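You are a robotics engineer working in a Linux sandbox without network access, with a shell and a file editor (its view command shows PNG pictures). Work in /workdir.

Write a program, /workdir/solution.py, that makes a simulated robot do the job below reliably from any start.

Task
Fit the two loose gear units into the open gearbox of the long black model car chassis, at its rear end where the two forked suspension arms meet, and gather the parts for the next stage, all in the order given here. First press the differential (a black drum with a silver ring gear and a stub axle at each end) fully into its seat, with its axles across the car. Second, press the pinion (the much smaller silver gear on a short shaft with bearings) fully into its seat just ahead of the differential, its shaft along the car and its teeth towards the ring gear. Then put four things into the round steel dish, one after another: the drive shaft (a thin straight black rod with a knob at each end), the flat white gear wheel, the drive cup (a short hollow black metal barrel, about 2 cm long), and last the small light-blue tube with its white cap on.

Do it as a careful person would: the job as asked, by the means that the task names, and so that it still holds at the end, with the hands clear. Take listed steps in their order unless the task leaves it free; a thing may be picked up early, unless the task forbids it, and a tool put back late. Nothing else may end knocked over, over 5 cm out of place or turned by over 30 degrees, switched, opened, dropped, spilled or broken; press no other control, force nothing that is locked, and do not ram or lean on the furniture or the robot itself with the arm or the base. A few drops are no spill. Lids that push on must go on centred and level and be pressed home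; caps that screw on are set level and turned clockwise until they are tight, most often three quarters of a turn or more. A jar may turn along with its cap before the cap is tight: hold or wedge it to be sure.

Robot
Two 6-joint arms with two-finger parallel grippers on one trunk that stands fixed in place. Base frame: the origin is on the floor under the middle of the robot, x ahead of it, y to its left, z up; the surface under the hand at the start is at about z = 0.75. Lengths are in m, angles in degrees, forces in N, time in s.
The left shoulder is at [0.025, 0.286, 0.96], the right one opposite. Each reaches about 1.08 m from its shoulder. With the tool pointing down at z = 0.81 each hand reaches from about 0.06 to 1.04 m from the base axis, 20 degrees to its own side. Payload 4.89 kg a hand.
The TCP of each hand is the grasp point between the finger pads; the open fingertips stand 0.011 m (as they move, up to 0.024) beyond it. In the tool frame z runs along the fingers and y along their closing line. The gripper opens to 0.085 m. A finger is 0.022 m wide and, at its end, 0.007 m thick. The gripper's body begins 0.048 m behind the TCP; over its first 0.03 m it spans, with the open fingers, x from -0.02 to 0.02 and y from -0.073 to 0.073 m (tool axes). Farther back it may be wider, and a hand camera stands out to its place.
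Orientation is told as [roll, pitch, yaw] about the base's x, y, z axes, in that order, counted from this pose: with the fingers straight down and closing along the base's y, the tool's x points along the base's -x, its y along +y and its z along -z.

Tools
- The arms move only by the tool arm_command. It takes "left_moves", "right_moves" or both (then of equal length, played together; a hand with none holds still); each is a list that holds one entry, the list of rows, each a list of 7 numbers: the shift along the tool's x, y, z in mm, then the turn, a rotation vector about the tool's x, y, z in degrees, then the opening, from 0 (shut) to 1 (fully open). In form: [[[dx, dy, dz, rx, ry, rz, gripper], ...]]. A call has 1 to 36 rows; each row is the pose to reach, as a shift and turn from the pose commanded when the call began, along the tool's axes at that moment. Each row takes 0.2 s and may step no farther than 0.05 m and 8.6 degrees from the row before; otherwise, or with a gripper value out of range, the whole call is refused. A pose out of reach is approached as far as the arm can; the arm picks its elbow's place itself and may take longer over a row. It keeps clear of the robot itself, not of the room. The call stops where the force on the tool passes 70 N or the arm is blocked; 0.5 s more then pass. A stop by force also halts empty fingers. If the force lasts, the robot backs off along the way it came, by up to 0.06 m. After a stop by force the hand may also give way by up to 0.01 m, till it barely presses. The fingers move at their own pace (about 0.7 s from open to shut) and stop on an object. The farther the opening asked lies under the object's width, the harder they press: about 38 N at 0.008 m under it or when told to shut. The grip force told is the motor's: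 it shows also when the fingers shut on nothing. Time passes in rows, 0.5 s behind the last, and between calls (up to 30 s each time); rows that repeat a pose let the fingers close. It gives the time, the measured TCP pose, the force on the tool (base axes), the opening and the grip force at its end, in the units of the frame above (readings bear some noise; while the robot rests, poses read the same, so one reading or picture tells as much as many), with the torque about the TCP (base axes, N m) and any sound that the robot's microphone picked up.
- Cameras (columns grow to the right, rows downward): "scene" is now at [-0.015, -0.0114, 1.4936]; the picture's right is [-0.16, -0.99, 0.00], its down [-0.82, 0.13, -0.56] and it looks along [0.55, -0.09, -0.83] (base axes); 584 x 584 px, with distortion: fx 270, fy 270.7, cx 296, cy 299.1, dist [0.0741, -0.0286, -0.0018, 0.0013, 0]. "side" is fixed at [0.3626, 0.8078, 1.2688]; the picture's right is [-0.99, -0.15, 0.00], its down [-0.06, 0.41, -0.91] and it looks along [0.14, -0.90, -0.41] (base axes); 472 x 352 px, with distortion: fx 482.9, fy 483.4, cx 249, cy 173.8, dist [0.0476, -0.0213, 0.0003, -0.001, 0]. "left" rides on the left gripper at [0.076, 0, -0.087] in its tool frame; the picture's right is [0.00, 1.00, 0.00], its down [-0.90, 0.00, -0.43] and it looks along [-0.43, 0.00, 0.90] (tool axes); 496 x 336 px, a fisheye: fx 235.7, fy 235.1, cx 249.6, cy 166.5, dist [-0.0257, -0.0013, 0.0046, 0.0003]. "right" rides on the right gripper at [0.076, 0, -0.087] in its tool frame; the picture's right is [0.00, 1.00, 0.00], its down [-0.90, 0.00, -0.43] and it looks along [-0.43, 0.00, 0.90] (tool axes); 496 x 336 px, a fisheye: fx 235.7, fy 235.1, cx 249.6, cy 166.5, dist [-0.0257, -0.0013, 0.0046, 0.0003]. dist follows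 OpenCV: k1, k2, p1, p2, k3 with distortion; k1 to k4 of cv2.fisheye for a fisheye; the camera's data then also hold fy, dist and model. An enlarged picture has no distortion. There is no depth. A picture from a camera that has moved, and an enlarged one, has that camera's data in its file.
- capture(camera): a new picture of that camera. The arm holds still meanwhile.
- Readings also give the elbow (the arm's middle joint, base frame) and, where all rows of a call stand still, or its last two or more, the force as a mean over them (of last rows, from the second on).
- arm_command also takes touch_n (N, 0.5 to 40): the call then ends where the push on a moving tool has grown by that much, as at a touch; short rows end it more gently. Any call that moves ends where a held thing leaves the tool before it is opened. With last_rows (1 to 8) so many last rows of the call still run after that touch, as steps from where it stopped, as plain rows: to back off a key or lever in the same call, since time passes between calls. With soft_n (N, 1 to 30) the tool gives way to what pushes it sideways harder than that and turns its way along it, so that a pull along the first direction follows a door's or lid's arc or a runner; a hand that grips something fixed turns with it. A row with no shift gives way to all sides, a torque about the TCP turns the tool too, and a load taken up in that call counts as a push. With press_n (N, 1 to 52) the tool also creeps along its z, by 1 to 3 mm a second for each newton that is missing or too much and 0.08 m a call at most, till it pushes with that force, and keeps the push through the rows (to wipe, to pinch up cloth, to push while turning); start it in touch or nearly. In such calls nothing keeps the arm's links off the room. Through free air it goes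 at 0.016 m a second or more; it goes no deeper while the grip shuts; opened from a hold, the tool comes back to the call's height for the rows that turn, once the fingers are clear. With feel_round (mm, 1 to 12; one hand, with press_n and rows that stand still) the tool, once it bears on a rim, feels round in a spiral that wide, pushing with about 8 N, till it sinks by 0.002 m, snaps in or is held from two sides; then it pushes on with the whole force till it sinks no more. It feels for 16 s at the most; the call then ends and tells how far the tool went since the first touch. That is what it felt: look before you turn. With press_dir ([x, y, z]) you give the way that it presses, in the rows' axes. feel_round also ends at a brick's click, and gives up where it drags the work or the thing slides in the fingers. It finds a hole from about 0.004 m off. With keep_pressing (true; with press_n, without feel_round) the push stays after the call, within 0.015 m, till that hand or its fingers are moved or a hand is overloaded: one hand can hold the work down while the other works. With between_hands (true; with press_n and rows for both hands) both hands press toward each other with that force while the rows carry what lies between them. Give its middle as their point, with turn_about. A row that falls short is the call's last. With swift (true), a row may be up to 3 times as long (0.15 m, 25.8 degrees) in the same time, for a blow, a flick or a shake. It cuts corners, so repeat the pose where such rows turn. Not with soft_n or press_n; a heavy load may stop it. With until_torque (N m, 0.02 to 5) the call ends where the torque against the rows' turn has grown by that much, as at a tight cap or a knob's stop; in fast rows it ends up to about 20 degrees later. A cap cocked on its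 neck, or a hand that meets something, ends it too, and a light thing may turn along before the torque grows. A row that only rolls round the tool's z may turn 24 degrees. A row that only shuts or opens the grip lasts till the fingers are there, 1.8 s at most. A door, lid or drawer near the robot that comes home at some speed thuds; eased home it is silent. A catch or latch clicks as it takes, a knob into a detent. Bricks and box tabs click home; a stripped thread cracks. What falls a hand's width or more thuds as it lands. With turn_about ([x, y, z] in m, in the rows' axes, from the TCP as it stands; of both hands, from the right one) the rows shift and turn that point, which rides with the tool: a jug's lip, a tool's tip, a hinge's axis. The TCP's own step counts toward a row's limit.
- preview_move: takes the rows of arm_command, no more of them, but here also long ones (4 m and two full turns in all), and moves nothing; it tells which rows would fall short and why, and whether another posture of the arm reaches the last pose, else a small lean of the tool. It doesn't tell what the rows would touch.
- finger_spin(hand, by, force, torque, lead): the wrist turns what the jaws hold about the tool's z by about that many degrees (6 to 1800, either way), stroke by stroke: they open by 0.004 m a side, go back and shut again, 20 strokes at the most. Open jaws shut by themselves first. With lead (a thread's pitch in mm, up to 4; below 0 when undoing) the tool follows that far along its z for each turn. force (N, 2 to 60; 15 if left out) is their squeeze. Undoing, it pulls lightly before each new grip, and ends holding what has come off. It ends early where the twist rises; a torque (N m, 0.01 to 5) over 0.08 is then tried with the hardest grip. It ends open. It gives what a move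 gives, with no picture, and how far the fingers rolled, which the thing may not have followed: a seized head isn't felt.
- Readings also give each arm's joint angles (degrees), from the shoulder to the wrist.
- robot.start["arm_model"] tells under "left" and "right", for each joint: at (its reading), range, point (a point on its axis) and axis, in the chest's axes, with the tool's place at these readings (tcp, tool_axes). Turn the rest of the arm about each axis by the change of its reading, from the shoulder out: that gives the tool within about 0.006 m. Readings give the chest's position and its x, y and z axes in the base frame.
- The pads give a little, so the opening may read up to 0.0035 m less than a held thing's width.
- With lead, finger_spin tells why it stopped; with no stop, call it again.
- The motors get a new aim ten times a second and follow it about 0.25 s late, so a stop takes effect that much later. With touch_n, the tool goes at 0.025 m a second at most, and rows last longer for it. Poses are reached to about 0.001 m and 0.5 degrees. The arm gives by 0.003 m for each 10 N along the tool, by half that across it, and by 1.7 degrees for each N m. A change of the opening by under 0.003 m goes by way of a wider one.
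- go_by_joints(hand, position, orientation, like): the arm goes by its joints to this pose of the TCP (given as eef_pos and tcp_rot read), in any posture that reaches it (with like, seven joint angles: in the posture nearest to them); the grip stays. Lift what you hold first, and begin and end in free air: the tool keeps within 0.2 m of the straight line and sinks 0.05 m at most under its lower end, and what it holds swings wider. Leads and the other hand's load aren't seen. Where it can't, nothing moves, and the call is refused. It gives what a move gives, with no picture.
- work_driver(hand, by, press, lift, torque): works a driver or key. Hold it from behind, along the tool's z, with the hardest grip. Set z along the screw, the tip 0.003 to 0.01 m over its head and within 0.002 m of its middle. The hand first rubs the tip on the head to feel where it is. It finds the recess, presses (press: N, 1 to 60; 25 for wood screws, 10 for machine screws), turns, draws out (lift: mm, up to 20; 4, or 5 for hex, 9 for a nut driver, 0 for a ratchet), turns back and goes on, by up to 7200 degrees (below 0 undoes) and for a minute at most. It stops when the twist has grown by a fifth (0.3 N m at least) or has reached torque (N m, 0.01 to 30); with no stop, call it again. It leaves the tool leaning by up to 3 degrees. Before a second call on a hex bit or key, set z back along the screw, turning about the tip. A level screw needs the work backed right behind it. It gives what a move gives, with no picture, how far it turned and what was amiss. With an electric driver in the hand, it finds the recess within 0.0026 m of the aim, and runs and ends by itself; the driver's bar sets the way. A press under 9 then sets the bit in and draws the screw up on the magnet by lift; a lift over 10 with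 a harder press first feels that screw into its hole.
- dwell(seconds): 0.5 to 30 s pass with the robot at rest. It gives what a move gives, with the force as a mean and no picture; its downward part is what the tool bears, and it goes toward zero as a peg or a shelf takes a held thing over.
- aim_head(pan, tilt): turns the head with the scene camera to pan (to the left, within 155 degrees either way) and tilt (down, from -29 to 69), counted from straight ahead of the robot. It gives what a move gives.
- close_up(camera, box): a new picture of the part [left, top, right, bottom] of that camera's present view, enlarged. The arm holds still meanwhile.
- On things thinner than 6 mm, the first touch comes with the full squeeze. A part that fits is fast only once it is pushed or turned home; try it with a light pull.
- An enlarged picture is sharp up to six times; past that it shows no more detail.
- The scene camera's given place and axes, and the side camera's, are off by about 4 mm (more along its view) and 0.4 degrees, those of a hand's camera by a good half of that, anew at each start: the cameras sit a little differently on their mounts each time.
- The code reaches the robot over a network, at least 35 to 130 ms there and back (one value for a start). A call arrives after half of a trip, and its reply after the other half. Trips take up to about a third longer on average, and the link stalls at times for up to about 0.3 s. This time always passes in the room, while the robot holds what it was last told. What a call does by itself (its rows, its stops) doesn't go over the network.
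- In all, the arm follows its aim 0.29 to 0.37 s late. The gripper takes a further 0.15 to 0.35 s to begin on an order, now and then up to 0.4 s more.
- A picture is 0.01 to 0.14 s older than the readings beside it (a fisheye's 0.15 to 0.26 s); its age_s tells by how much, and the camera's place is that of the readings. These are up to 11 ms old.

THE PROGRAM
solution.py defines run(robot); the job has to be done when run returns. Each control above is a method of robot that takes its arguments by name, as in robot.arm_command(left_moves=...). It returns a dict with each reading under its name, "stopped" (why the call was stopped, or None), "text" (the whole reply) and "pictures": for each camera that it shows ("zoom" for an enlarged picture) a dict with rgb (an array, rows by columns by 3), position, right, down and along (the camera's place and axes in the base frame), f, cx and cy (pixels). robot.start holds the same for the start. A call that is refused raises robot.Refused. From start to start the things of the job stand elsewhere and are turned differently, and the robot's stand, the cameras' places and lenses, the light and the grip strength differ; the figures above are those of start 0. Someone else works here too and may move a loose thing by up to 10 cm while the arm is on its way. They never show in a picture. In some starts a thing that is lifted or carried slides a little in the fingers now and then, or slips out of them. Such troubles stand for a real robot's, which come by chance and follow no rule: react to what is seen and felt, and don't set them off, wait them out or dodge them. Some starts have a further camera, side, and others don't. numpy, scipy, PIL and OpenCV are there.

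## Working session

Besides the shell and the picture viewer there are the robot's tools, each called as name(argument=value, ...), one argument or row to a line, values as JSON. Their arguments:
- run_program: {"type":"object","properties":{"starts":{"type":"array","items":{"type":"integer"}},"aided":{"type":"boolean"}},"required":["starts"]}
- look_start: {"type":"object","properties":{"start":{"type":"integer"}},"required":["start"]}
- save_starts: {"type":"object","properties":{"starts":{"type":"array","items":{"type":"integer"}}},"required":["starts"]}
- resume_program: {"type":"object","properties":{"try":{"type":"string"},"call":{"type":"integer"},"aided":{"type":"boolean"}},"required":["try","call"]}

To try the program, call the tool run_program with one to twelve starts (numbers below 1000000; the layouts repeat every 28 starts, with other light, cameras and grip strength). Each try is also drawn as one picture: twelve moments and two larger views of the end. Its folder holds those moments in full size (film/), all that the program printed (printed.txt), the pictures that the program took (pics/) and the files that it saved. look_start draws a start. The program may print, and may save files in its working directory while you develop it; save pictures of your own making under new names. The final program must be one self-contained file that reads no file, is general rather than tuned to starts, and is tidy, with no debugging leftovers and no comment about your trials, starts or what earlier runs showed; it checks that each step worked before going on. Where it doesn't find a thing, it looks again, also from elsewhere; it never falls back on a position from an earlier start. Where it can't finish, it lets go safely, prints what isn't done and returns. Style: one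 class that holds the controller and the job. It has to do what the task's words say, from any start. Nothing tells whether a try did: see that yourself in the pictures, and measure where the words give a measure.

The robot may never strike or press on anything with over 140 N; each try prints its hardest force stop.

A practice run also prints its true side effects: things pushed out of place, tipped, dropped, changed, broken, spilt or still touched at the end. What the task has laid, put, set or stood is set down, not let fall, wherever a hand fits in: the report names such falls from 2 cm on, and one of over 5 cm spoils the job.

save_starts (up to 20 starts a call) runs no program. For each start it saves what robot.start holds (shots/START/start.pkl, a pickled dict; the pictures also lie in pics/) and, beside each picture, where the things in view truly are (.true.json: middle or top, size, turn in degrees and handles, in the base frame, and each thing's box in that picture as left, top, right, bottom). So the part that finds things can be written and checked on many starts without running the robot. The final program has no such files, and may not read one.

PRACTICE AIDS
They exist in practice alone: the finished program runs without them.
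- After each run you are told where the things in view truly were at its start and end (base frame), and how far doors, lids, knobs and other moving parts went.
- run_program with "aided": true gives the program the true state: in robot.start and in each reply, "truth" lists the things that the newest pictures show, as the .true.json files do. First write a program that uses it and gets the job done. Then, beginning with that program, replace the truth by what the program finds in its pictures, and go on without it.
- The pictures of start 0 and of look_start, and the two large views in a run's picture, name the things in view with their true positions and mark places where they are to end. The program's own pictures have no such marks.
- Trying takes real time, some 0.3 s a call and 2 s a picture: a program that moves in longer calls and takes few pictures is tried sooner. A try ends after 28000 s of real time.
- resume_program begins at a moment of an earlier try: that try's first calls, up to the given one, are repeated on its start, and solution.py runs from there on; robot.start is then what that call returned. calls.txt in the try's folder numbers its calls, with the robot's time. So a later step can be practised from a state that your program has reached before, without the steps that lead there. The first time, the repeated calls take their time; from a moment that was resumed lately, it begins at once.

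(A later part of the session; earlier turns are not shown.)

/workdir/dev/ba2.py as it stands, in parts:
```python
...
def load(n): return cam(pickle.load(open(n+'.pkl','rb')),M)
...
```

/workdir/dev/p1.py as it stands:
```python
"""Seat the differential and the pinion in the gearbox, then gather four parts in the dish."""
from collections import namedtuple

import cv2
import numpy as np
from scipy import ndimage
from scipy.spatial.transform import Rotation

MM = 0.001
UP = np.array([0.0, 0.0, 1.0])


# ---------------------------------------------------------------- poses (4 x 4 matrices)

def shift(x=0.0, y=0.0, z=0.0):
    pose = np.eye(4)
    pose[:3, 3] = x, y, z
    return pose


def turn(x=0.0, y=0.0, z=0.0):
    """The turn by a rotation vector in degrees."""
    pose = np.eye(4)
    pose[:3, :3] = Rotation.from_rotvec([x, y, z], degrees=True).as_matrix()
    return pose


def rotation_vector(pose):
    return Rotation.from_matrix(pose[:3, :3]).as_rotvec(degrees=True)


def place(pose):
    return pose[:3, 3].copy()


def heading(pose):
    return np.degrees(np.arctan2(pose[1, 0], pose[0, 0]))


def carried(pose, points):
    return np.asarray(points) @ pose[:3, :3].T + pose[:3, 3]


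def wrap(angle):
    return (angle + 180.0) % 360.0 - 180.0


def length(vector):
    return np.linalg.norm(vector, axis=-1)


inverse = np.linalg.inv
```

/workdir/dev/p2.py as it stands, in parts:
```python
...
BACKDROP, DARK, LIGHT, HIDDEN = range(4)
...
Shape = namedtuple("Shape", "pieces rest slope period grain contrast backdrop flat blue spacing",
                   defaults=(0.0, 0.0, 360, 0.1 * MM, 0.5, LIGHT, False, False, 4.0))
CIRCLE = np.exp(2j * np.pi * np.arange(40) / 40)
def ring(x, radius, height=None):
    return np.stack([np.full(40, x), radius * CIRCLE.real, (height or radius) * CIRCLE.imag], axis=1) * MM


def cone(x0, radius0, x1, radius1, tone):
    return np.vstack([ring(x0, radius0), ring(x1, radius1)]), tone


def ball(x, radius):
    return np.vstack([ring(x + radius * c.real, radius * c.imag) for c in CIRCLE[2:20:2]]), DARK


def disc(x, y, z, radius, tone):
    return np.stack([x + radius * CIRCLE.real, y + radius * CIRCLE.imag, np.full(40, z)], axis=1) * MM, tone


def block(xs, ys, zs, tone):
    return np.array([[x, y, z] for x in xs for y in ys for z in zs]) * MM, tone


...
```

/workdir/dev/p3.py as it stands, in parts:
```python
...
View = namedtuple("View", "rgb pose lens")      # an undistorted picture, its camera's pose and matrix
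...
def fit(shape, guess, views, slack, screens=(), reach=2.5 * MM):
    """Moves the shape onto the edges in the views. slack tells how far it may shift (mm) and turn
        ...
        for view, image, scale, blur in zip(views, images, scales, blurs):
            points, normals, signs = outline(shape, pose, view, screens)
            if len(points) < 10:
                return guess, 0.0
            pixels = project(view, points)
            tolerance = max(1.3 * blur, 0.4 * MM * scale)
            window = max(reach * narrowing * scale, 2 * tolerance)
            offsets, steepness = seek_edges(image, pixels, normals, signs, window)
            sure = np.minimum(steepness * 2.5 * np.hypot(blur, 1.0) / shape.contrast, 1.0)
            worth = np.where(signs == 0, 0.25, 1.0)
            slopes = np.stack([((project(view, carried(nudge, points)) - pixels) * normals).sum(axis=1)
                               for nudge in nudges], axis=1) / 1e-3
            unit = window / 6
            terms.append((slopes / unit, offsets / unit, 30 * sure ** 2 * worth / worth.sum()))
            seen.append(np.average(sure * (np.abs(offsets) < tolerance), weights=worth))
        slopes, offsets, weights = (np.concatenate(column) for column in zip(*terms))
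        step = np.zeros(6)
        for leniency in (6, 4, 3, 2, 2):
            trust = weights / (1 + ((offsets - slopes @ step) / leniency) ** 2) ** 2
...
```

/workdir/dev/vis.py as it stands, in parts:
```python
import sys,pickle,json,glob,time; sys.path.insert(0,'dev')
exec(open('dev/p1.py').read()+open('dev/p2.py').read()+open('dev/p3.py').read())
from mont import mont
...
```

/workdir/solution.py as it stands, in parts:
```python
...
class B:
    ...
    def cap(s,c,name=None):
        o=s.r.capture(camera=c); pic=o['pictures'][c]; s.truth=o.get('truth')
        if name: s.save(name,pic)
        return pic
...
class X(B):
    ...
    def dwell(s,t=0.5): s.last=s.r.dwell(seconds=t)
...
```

View /workdir/v/a.png

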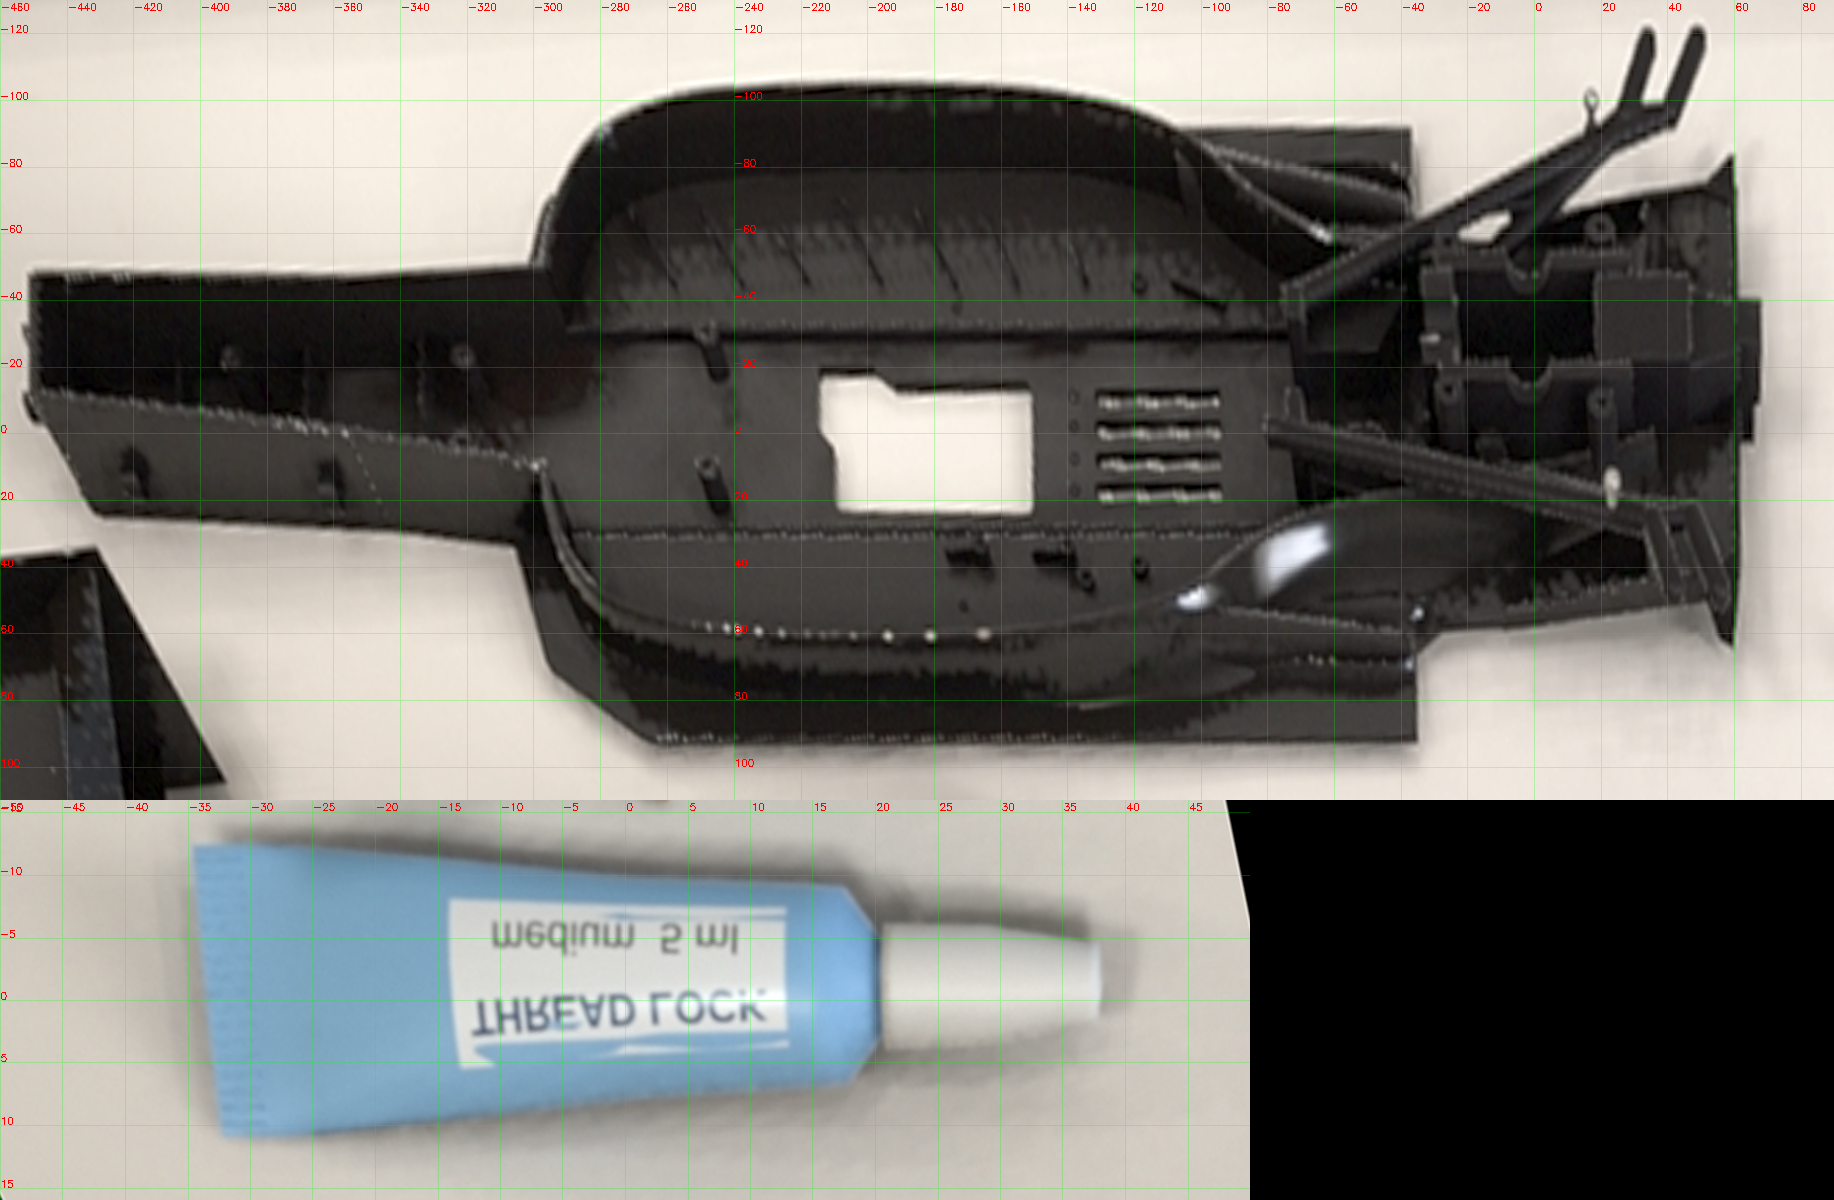

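```bash
cd /workdir; python3 - <<'E'
import json,glob
S={}
for f in glob.glob('/workdir/shots/0/pics/*.true.json'):
    for t in json.load(open(f)):
        if 'size' in t and t.get('foot_top_z',[0,0])[1]>0.79: S[t['name']]=t
for t in S.values(): print(t['name'],t['centre'],t['size'],t['yaw'],t['foot_top_z'])
E
grep -h "heard\|out of reach\|leaves\|left the" runs/00[6-9]*/printed.txt | cut -c1-420 | sed 's/.*\] w //' | sort | uniq | head -8; grep -h -i "arm" runs/008_start3/printed.txt runs/009_start8/printed.txt| cut -c1-500 | head
```

```text
0.0 19.8 stopped in row 27 (right hand): the force on the tool changed by as much as was asked; the commanded pose now lies on the row's line, as far along as the tool got ['heard: snap', "stopped in row 27 (right hand): the force on the tool changed by as much as was asked; the commanded pose now lies on the row's lin
0.0 21.2 stopped in row 27 (right hand): the force on the tool changed by as much as was asked; the commanded pose now lies on the row's line, as far along as the tool got ['heard: snap', "stopped in row 27 (right hand): the force on the tool changed by as much as was asked; the commanded pose now lies on the row's line, 
0.0 23.5 stopped in row 25 (right hand): the force on the tool changed by as much as was asked; the commanded pose now lies on the row's line, as far along as the tool got ['heard: snap', "stopped in row 25 (right hand): the force on the tool changed by as much as was asked; the commanded pose now lies on the row's line
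0.0 27.5 stopped in row 16 (right hand): the force on the tool changed by as much as was asked; the commanded pose now lies on the row's line, as far along as the tool got ['heard: snap', "stopped in row 16 (right hand): the force on the tool changed by as much as was asked; the commanded pose now lies on the row's line, as
0.0 28.0 None ['heard: snap']
0.0 31.1 stopped in row 27 (right hand): the force on the tool changed by as much as was asked; the commanded pose now lies on the row's line, as far along as the tool got ['heard: snap', "stopped in row 27 (right hand): the force on the tool changed by as much as was asked; the commanded pose now lies on the row's line,
0.0001 27.1 stopped in row 19 (right hand): the force on the tool changed by as much as was asked; the commanded pose now lies on the row's line, as far along as the tool got ['heard: snap', "stopped in row 19 (right hand): the force on the tool changed by as much as was asked; the commanded pose now lies on the row's li
0.0852 0.1 None ['left hand out of reach, approached as far as the arm can: row 21 (row 21: the arm would meet the other arm; short by 0.009 m and 0.0 degrees)']
gear 39.1 [0.2926, -0.2309, 0.8737] [0.1, 0.0, 0.0] F [-0.4, 0.2, -0.1] T [-0.03, 0.01, -0.02] w 0.0852 0.1 None ['left hand out of reach, approached as far as the arm can: row 21 (row 21: the arm would meet the other arm; short by 0.009 m and 0.0 degrees)']
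```

```bash
cd /workdir; python3 - <<'E'
import json,glob
S={}
for f in glob.glob('/workdir/shots/0/pics/*.true.json')+glob.glob('/workdir/runs/009_start1/*.json'):
    for t in json.load(open(f)): S[t['name']]=t
for t in S.values(): print(t['name'],t.get('centre'),t.get('foot_top_z',[0,0])[1],end='; ')
E
echo; cut -c1-60,120-400 runs/008_start3/printed.txt | grep -v "^  " | tail -12
```

```text
press 45.3 [0.8978, -0.0348, 0.8225] [0.2, -0.4, 1.1] F [1.1w 27 (right hand): the force on the tool changed by as much as was asked; the commanded pose now lies on the row's line, as far along as the tool got ['heard: snap', "stopped in row 27 (right hand): the force on the tool changed by as much as was asked; the commanded pose now lies
REACH
jaws 48.9 [0.8974, -0.0362, 0.8344] [0.3, -0.5, 1.1] F [-0.0
at 58.5 [0.6001, -0.0062, 0.7763] [0.0, -0.1, 89.8] F [-0.8,
jaws 60.4 [0.6, -0.0062, 0.7763] [0.0, -0.1, 89.8] F [0.08, 
over 68.6 [0.8919, -0.0676, 0.8281] [-0.1, -0.1, 90.9] F [0.
low 73.9 [0.8931, -0.0671, 0.8117] [0.0, -0.1, 90.9] F [0.6,
touch 78.0 [0.8903, -0.0689, 0.8051] [0.0, -0.1, 90.9] F [0.ow 18 (right hand): the force on the tool changed by as much as was asked; the commanded pose now lies on the row's line, as far along as the tool got ["stopped in row 18 (right hand): the force on the tool changed by as much as was asked; the commanded pose now lies on the row's 
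jaws 80.0 [0.8907, -0.0687, 0.806] [-0.1, -0.2, 90.9] F [0.6
jaws 83.4 [0.8916, -0.0631, 0.8406] [0.1, 0.4, 90.9] F [-0.0
press 93.1 [0.8915, -0.0674, 0.806] [0.0, -0.1, 90.9] F [-0.
jaws 97.5 [0.8918, -0.0681, 0.8407] [0.0, 0.3, 90.5] F [0.09Traceback (most recent call last):
  File "<stdin>", line 4, in <module>
TypeError: string indices must be integers, not 'str'
```

View /workdir/runs/009_start8/film.png

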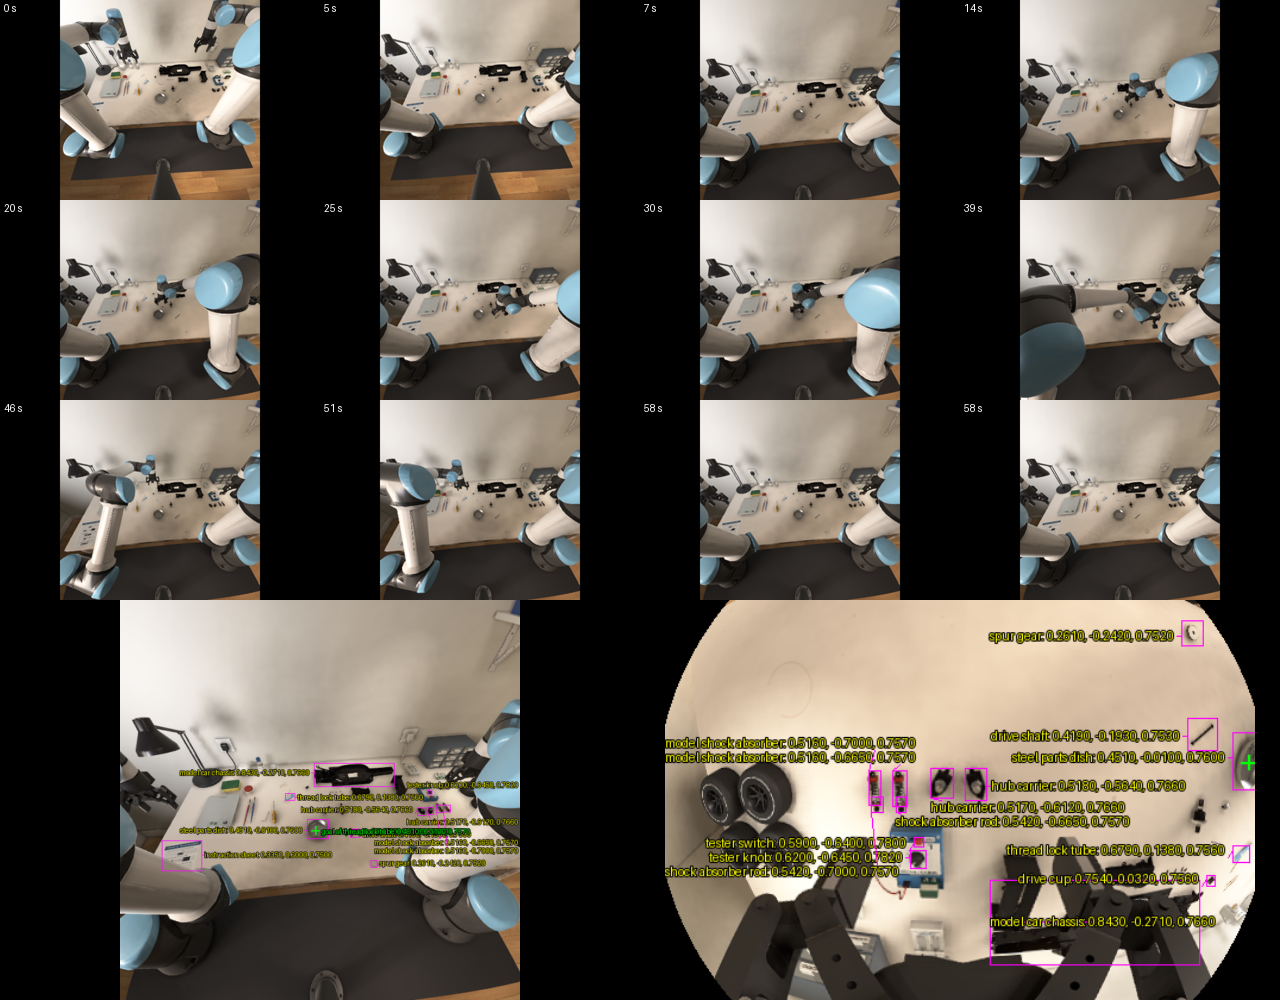

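```bash
cd /workdir; python3 - <<'E'
s=open('dev/p2.py').read()
i=s.index('def block'); 
s=s[:i]+'''def block(xs, ys, zs):
    return np.array([[x, y, z] for x in xs for y in ys for z in zs]) * MM


def mirrored(tone, *corners):
    return np.array([[side * x, y, z] for x, y, z in corners for side in (-1, 1)]) * MM, tone


# Long things have their axis along x: towards the ring gear, the teeth, the cap. The chassis has its
# origin in the middle of the differential's seat, x towards the ring gear's side and y to the rear.
SHAPES = {
    "differential": Shape([cone(-31.2, 4.8, -18.2, 4.8, DARK), cone(-18, 6, -14, 6, LIGHT),
                           cone(-14, 4.4, -10.5, 4.8, DARK), cone(-10.5, 6, -8.5, 11.7, DARK),
                           cone(-8.5, 11.9, 7.5, 12, DARK), cone(7.5, 17, 11.5, 17, LIGHT),
                           cone(14, 6, 18, 6, LIGHT), cone(18.2, 4.8, 31.2, 4.8, DARK)],
                          rest=14.2 * MM, slope=17.0),
    "pinion": Shape([cone(-15.7, 2.85, -4.5, 2.85, DARK), cone(-4.5, 5.8, 4.5, 5.8, LIGHT),
                     cone(6.5, 5.7, 11.8, 3.6, LIGHT)], rest=5.7 * MM),
    "drive shaft": Shape([cone(-27, 1.75, 27, 1.75, DARK), ball(-29, 3), ball(29, 3)], rest=3 * MM, period=180),
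    "drive cup": Shape([cone(-9, 6, 9, 6, DARK)], rest=6 * MM, period=180),
    "white gear": Shape([disc(0, 0, 0, 10.8, LIGHT), disc(0, 0, 0, 2.7, DARK)], rest=5 * MM, period=1,
                        grain=0.7 * MM, contrast=0.08, backdrop=DARK, flat=True),
    "tube": Shape([(np.vstack([ring(-35, 11, 0.6), ring(16, 7)]), DARK), cone(16, 7, 18.5, 4.3, DARK)],
                  rest=5.5 * MM, slope=4.0, grain=0.6 * MM, contrast=0.25, blue=True),
    "dish": Shape([disc(0, 0, 0, 51, LIGHT)], rest=20.5 * MM, period=1, grain=0.6 * MM, contrast=0.3),
    "chassis": Shape([mirrored(DARK, (92, -36, 2), (92, -265, 2), (70, -294, 2), (33, -305, 2), (82, -240, 25),
                               (82, -150, 25)),
                      mirrored(DARK, (33, -305, 2), (23, -431, 2), (15, -431, 30), (28, -295, 25)),
                      mirrored(DARK, (60, -36, 2), (60, 58, 12)),
                      (block((-24, 13), (-210, -151), (2,)), LIGHT)], grain=2 * MM, flat=True),
}
GEARBOX = Shape([disc(x, y, 0, 1.5, DARK) for x, y in ((-21.5, -23), (21.5, -23), (-25.5, 21), (25.5, 21))],
                rest=31.7 * MM, spacing=2.0)      # known by the screw holes in its four posts


def fingertip(width):
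    """How far the fingertips stand beyond the TCP at an opening."""
    return np.sqrt(0.057 ** 2 - (width / 2 - 0.0055) ** 2) - 0.0329


def pads(width):
    """The fingers' two rubber pads, in the tool frame."""
    face = [(10.9 * x, 1.05 - 4 * x * x) for x in np.linspace(-1, 1, 11)] + [(10.9, -36.75), (-10.9, -36.75)]
    corners = np.array([[x, y, z] for x, z in face for y in (0, 1.6)]) * MM + [0, width / 2, fingertip(width)]
    return Shape([(corners * [1, side, 1], DARK) for side in (-1, 1)], contrast=0.2, spacing=2.0)


def fingers(width):
    """Boxes round the fingers and their links, in the tool frame."""
    boxes = (block((-11, 11), (0, 7), (-38, -1)), block((-8, 8), (0, 15), (-38, -7)),
             block((-15, 15), (2, 45), (-70, -35)))
    return [(box + [0, width / 2, fingertip(width)]) * [1, side, 1] for box in boxes for side in (-1, 1)]
'''
open('dev/p2.py','w').write(s)
s=open('dev/p3.py').read()
s=s.replace('''            sure = np.minimum(steepness * 2.5 * np.hypot(blur, 1.0) / shape.contrast, 1.0)
            worth = np.where(signs == 0, 0.25, 1.0)
''','''            worth = np.where(signs == 0, 0.3, 1.0)
            sure = np.minimum(steepness * 2.5 * np.hypot(blur, 1.0) / (worth * shape.contrast), 1.0)
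''')
open('dev/p3.py','w').write(s)
E
cat > dev/p4.py <<'E'


# ---------------------------------------------------------------- the robot

DOWN = turn(y=180)                                          # the tool with its fingers straight down
MOUNT = shift(0.0757, 0, -0.087) @ turn(y=-25.5) @ turn(z=90)   # a hand's camera in the tool frame
SIDE = {"left": 1, "right": -1}
OPEN = 0.085


def posture(hand, tool):
    """The bearing of the arm's plane and the bend of its elbow (degrees) at a pose of the tool."""
    wrist = place(tool) - 0.242 * tool[:3, 2] - [0.06, 0.42 * SIDE[hand], 0.96]
    bearing = np.arctan2(wrist[1], wrist[0]) + SIDE[hand] * np.arcsin(min(0.134 / length(wrist[:2]), 1.0))
    plane = np.array([[np.cos(bearing), np.sin(bearing), 0.0], UP])
    ahead, up = plane @ tool[:3, 2]
    span = length(plane @ wrist - 0.1 * np.array([-up, ahead]) / np.hypot(ahead, up))
    bend = np.arccos(np.clip((span ** 2 - 0.425 ** 2 - 0.392 ** 2) / (2 * 0.425 * 0.392), -1, 1))
    return np.degrees(bearing), np.degrees(bend)


def attitude(hand, tool):
    """The tool's place, lean and yaw, the yaw counted so that the wrist stays short of its stops."""
    axis = np.cross(-UP, tool[:3, 2])
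    lean = axis / max(length(axis), 1e-9) * np.degrees(np.arctan2(length(axis), -tool[2, 2]))
    bearing = posture(hand, tool)[0]
    yaw = bearing + np.clip(wrap(heading(turn(*-lean) @ tool @ DOWN) - bearing), -173, 173)
    return np.array([*place(tool), *lean, yaw])


class GearboxJob:
    """The controller and the job. A step that goes wrong raises RuntimeError and is tried anew."""

    def __init__(self, robot):
        self.robot = robot
        self.readings = robot.start
        self.hand = "right"
        self.opening = {hand: OPEN for hand in SIDE}
        self.mount = {}
        self.table = 0.75
        self.snapped = False

    # ------------------------------------------------------------ moving

    def tool(self):
        pose = shift(*self.readings[self.hand + "_eef_pos"])
        pose[:3, :3] = Rotation.from_euler("xyz", self.readings[self.hand + "_tcp_rot"], degrees=True).as_matrix()
        return pose @ DOWN

    def width(self):
        return self.readings[self.hand + "_width"]

    def take_readings(self, reply):
        self.readings = reply
        self.snapped |= any(line.startswith("heard") and "snap" in line for line in reply["text"].splitlines())

    def send(self, steps, **options):
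        rows = [[*map(float, step), self.opening[self.hand] / OPEN] for step in steps]
        self.take_readings(self.robot.arm_command(**{self.hand + "_moves": [rows]}, **options))

    def move(self, goal, stride=0.03, touch=None):
        """Goes straight to the goal, by stride a row. Tells whether a touch of that force ended it."""
        while True:
            here = self.tool()
            start, end = attitude(self.hand, here), attitude(self.hand, goal)
            swing = length(end[3:6] - start[3:6]) + abs(end[6] - start[6])
            count = int(max(length(end[:3] - start[:3]) / stride, swing / 6)) + 1
            steps = []
            for row in range(1, min(count + 2, 36) + 1):
                on = start + (end - start) * min(row / count, 1.0)
                step = inverse(here) @ shift(*on[:3]) @ turn(*on[3:6]) @ turn(z=on[6]) @ DOWN
                steps.append([*place(step) / MM, *rotation_vector(step)])
            self.send(steps, **({"touch_n": touch} if touch else {}))
            stopped = self.readings["stopped"]
            if stopped and touch and "as much as was asked" in stopped:
                return True
            if stopped:
                raise RuntimeError(stopped)
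            if "out of reach" in self.readings["text"] and length(place(self.tool()) - place(goal)) > 3 * MM:
                raise RuntimeError("a pose is out of the %s hand's reach" % self.hand)
            if count <= 36:
                return False

    def settle(self, goal, stride=0.03, within=(0.6, 0.6, 0.8)):
        """Goes to the goal and corrects till the tool is that near (mm, along its own axes)."""
        for _ in range(8):
            self.move(goal, stride)
            miss = inverse(goal) @ self.tool()
            if np.all(np.abs(carried(miss, 0.02 * UP) - 0.02 * UP) < np.multiply(within, MM)) and length(rotation_vector(miss)) < 0.6:
                return

    def set_jaws(self, width):
        self.opening[self.hand] = width
        self.send(np.zeros((3, 6)))

    def park(self):
        self.move(shift(0.42, 0.56 * SIDE[self.hand], self.table + 0.25) @ DOWN, 0.045)

    # ------------------------------------------------------------ looking

    def close_up(self, camera, point, radius):
        """An enlarged picture of a ball round a point that is given in the camera's axes."""
        whole = self.robot.start["pictures"][camera]
        across = np.cross(point, [0, 1, 0])
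        upright = np.cross(point, across)
        rim = point + radius * (np.outer(CIRCLE.real, across / length(across))
                                + np.outer(CIRCLE.imag, upright / length(upright)))
        angles = np.arctan2(length(rim[:, :2]), rim[:, 2])
        spread = angles if whole.get("model") == "fisheye" else np.tan(angles)
        pixels = whole["f"] * rim[:, :2] * (spread / length(rim[:, :2]))[:, None] + [whole["cx"], whole["cy"]]
        size = np.array(whole["rgb"].shape[1::-1])
        half = np.clip(np.ptp(pixels, axis=0).max(), size[0] / 6, size[1]) / 2
        middle = np.clip((pixels.min(axis=0) + pixels.max(axis=0)) / 2, half, size - half)
        box = [float(value) for value in (*(middle - half), *(middle + half))]
        picture = self.robot.close_up(camera=camera, box=box)["pictures"]["zoom"]
        pose = shift(*picture["position"])
        pose[:3, :3] = np.transpose([picture["right"], picture["down"], picture["along"]])
        lens = [[picture["f"], 0, picture["cx"] - 0.5], [0, picture["f"], picture["cy"] - 0.5], [0, 0, 1]]
        return View(picture["rgb"], pose, np.array(lens))

    def look(self, point, radius):
        """The hand camera's view of a ball round a point, once the arm is at rest."""
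        self.take_readings(self.robot.dwell(seconds=0.5))
        camera = self.tool() @ self.mount.get(self.hand, MOUNT)
        return self.close_up(self.hand, carried(inverse(camera), point), radius)._replace(pose=camera)

    def calibrate(self):
        """Finds how the camera sits on this hand from where it sees the open fingers' pads."""
        for x, y in ((0.36, 0.42), (0.38, 0.30), (0.45, 0.20), (0.34, 0.52)):
            self.move(shift(x, y * SIDE[self.hand], self.table + 0.1) @ DOWN, 0.045)
            view = self.look(place(self.tool()), 0.06)._replace(pose=MOUNT)
            fits = [fit(pads(OPEN), shift(z=z), [view], (5, 5, 5, 0, 0, 0), reach=8 * MM) for z in (-0.005, 0, 0.005)]
            rough = max(fits, key=lambda found: found[1])[0]
            pose, seen = fit(pads(OPEN), rough, [view], (2, 2, 2, 0.3, 0.3, 0.3), reach=MM)
            if seen > 0.85:
                self.mount[self.hand] = inverse(pose) @ MOUNT
                return
        raise RuntimeError("the %s camera doesn't see its fingers" % self.hand)
E
cat > dev/e8.py <<'E'

import pickle
np.set_printoptions(precision=2,suppress=True,linewidth=200)
def run(robot):
    J=GearboxJob(robot); T={t['name']:np.array(t['centre']) for t in robot.start['truth']}
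    cu=robot.close_up
    n=[0]
    def sv(name,v): pickle.dump({'view':tuple(v),'tool':J.tool(),'w':J.width(),'hand':J.hand,'mount':J.mount.get(J.hand),'T':T},open(name+'.pkl','wb'))
    lk=J.look
    def look(p,r):
        v=lk(p,r); J.v=v; return v
    J.look=look
    for h in('left','right'): J.hand=h; J.park()
    for h in('left','right'):
        J.hand=h; J.calibrate(); sv('cal_'+h,J.v); D=J.mount[h]; print(h,(place(D)-place(MOUNT))*1000,rotation_vector(D@inverse(MOUNT)),place(J.tool())); J.park()
    cup=T['drive cup']; ch=[t for t in robot.start['truth'] if t['name']=='model car chassis'][0]
    G=shift(*ch['centre'][:2],.7817)@turn(z=ch['yaw']+180)@shift(y=.186)
    J.hand='right'; J.move(shift(.6,-.2,.9)@DOWN)
    for k,(dx,dy,dz,yaw,lx,ly) in enumerate([(0,0,.06,0,0,0),(0,0,.06,90,0,0),(-.04,-.02,.06,-70,0,0),(-.04,0,.13,0,0,0),(-.06,0,.07,170,0,0),(-.02,-.04,.07,30,20,0),(-.03,.02,.07,60,0,-25)]):
        for lean in range(0,40,2):
            P=G@shift(dx,dy,dz)@turn(lx,ly-lean)@turn(z=yaw)@DOWN
            if posture('right',P)[1]>20: break
        J.move(P); e=(place(J.tool())-place(P))*1000; sv(f'g{k}',J.look(place(G),.045))
        if k<2: print(lean,posture('right',J.tool()),J.readings['right_joint angles'],e,(place(J.tool())-place(P))*1000)
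    J.move(shift(.7,-.1,.87)@DOWN)
    for h,L in(('right',[('diff',cup+[-0.19,-0.182,0.008],0.045),('pinion',cup+[-0.204,-0.082,0],0.025),('shaft',T['drive shaft'],0.045),('dish',T['steel parts dish'],0.07)]),('left',[('cup',cup,0.025),('tube',T['thread lock tube'],0.05)])):
        J.hand=h
        for nm,P,rad in L:
            for yaw in(0,90):
                J.move(shift(*P+[0,0,.06])@turn(z=yaw)@DOWN); sv(f'{nm}{yaw}',J.look(P,rad))
        if h=='right':
            J.move(shift(.42,-.25,.85)@DOWN); g=T['spur gear']
            if g[0]<.3:
              for yaw in(0,90,-90,160):
                s=inverse(J.tool())@shift(*g[:2],.775)@turn(z=yaw)@DOWN
                o=robot.preview_move(right_moves=[[[*map(float,place(s)*1000),*map(float,rotation_vector(s)),.45]]]); print(yaw,list(o),o['text'][:300])
        J.park()
    print(' '*1200)
E
cat dev/p1.py dev/p2.py dev/p3.py dev/p4.py dev/e8.py > solution.py; python3 -c "import solution"
```

```text
(no output)
```

run_program(
  starts=[8],
  aided=true,
)

```text
start 8: the program ran to its end; ended at 141 s after 76 calls; force stops 0; side effects: none; picture: runs/010_start8/film.png
truly, at the start (base frame, m): model car chassis middle [0.843, -0.271, 0.766], turned -179.0 degrees; drive shaft middle [0.419, -0.193, 0.753], turned 128.0 degrees; steel parts dish middle [0.451, -0.01, 0.76], turned -23.0 degrees; spur gear middle [0.261, -0.242, 0.752], turned -12.0 degrees; drive cup middle [0.754, 0.032, 0.756], turned 47.0 degrees; thread lock tube middle [0.679, 0.138, 0.756], turned 39.0 degrees; white cap middle [0.66, 0.161, 0.758], turned 39.0 degrees; small screwdriver middle [0.585, 0.214, 0.758], turned 7.0 degrees; 3 mm silver hex key middle [0.562, 0.259, 0.751], turned -10.0 degrees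; art brush middle [0.615, 0.33, 0.755], turned 2.0 degrees; cocktail stick middle [0.723, 0.142, 0.751], turned -18.0 degrees; grease pot lid middle [0.75, 0.37, 0.779], turned -80.0 degrees; art brush middle [0.6, 0.358, 0.755], turned -1.0 degrees; cocktail stick middle [0.785, 0.175, 0.751], turned -59.0 degrees; cocktail stick middle [0.8, 0.18, 0.751], turned -50.0 degrees; model rear wing middle [0.69, -0.5, 0.781], turned -6.0 degrees
truly, at the end (base frame, m): model car chassis middle [0.843, -0.271, 0.766], turned -179.0 degrees; drive shaft middle [0.419, -0.193, 0.753], turned 128.0 degrees; steel parts dish middle [0.451, -0.01, 0.76], turned -23.0 degrees; spur gear middle [0.261, -0.242, 0.752], turned -12.0 degrees; drive cup middle [0.754, 0.032, 0.756], turned 47.0 degrees; thread lock tube middle [0.679, 0.138, 0.756], turned 39.0 degrees; hub carrier middle [0.518, -0.564, 0.766], turned -70.0 degrees; hub carrier middle [0.517, -0.612, 0.766], turned -120.0 degrees; instruction sheet middle [0.335, 0.6, 0.75], its own corners [[0.223, 0.663, 0.75], [0.238, 0.515, 0.75], [0.447, 0.537, 0.75], [0.432, 0.684, 0.75]], 100% lying open; parts scale tare button middle [0.529, 0.445, 0.769], slid to -0.0 (shut 0.0, open 0.002); model shock absorber middle [0.516, -0.665, 0.757], turned -90.0 degrees; shock absorber rod middle [0.542, -0.665, 0.757], slid to -0.0 (shut 0.0, open 0.011); model shock absorber middle [0.516, -0.7, 0.757], turned -90.0 degrees; shock absorber rod middle [0.542, -0.7, 0.757], slid to -0.0 (shut 0.0, open 0.011); tester knob middle [0.62, -0.645, 0.782], turned to 45.0 degrees (shut 0.0, open 135.0); parts scale middle [0.615, 0.5, 0.759], turned -90.0 degrees
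truly, parts that move: parts scale tare button slides from 0 (shut) to 2 (open) mm: -0 at the start, -0 to -0 on the way, -0 at the end; crown gear turns from 0 (shut) to 360 (open) degrees: -0 at the start, -0 to -0 on the way, -0 at the end; tester switch slides from 0 (shut) to 10 (open) mm: 0 at the start, 0 to 0 on the way, 0 at the end; shock absorber rod slides from 0 (shut) to 11 (open) mm: -0 at the start, -0 to -0 on the way, -0 at the end; pinion shaft turns from 0 (shut) to 360 (open) degrees: -0 at the start, -0 to -0 on the way, -0 at the end; right suspension arm turns from 0 (shut) to 22 (open) degrees: -0 at the start, -0 to -0 on the way, -0 at the end; left suspension arm turns from 0 (shut) to 22 (open) degrees: -0 at the start, -0 to -0 on the way, -0 at the end; grub screw turns from 0 (shut) to 400 (open) degrees: -0 at the start, -0 to -0 on the way, -0 at the end
-1.1 ] [ 1.75 -0.87 -1.1 ]
0 ['stopped', 'text', 'right hand would fall short', 'truth', 'pictures'] right hand would fall short: row 1 (row 1: the arm would meet the robot's body; short by 0.006 m and 0.0 degrees; no clear posture reaches the last pose from here; it does with the tool turned by [-15.0, 0.0, 0.0] degrees about the base axes)
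90 ['stopped', 'text', 'right hand would fall short', 'truth', 'pictures'] right hand would fall short: row 1 (row 1: the arm would meet the robot's body; short by 0.005 m and 2.0 degrees; no clear posture reaches the last pose from here; it does with the tool turned by [0.0, -15.0, 0.0] degrees about the base axes)
-90 ['stopped', 'text', 'right hand would fall short', 'truth', 'pictures'] right hand would fall short: row 1 (row 1: the arm would meet the robot's body; short by 0.005 m and 2.0 degrees; no clear posture reaches the last pose from here; it does with the tool turned by [0.0, 15.0, 0.0] degrees about the base axes)
160 ['stopped', 'text', 'right hand would fall short', 'truth', 'pictures'] right hand would fall short: row 1 (row 1: the arm would meet the robot's body; short by 0.004 m and 3.0 degrees; no clear posture reaches the last pose from here; it does with the tool turned by [14.0, -5.0, 0.0] degrees about the base axes)
```

```bash
cd /workdir; head -5 runs/010_start8/printed.txt; head -30 runs/010_start8/calls.txt | cut -c1-150
```

```text
left [-0.53  1.41  1.11] [-0.05  0.1   0.04] [0.36 0.42 0.85]
right [-0.19 -0.27 -2.1 ] [0.23 0.11 0.01] [ 0.36 -0.42  0.85]
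0 (np.float64(14.096207040186519), np.float64(46.8289560866435)) [14.1, 58.0, 0.0, 46.8, 104.6, 89.9, 13.2] [ 0.85 -0.07  0.8 ] [ 0.85 -0.17  0.9 ]
0 (np.float64(14.104116992217053), np.float64(46.92939997691229)) [14.1, 58.2, 0.0, 46.8, 104.9, 90.1, -76.8] [ 1.75 -0.87 -1.1 ] [ 1.75 -0.87 -1.1 ]
0 ['stopped', 'text', 'right hand would fall short', 'truth', 'pictures'] right hand would fall short: row 1 (row 1: the arm would meet the robot's body; short by 0.006 m and 0.0 degrees; no clear posture reaches the last pose from here; it does with the tool turned by [-15.0, 0.0, 0.0] degrees about the base axes)
1 3.1 s arm_command
2 5.8 s arm_command
3 8.0 s arm_command
4 9.0 s dwell
5 9.0 s close_up
6 11.2 s arm_command
7 13.3 s arm_command
8 14.4 s dwell
9 14.4 s close_up
10 16.7 s arm_command
11 20.6 s arm_command
12 23.7 s arm_command
13 24.7 s dwell
14 24.8 s close_up
15 29.1 s arm_command
16 30.1 s dwell
17 30.2 s close_up
18 36.7 s arm_command
19 37.7 s dwell
20 37.8 s close_up
21 41.3 s arm_command
22 42.3 s dwell
23 42.4 s close_up
24 49.3 s arm_command
25 50.4 s dwell
26 50.4 s close_up
27 56.9 s arm_command
28 58.0 s dwell
29 58.0 s close_up
30 61.3 s arm_command
```

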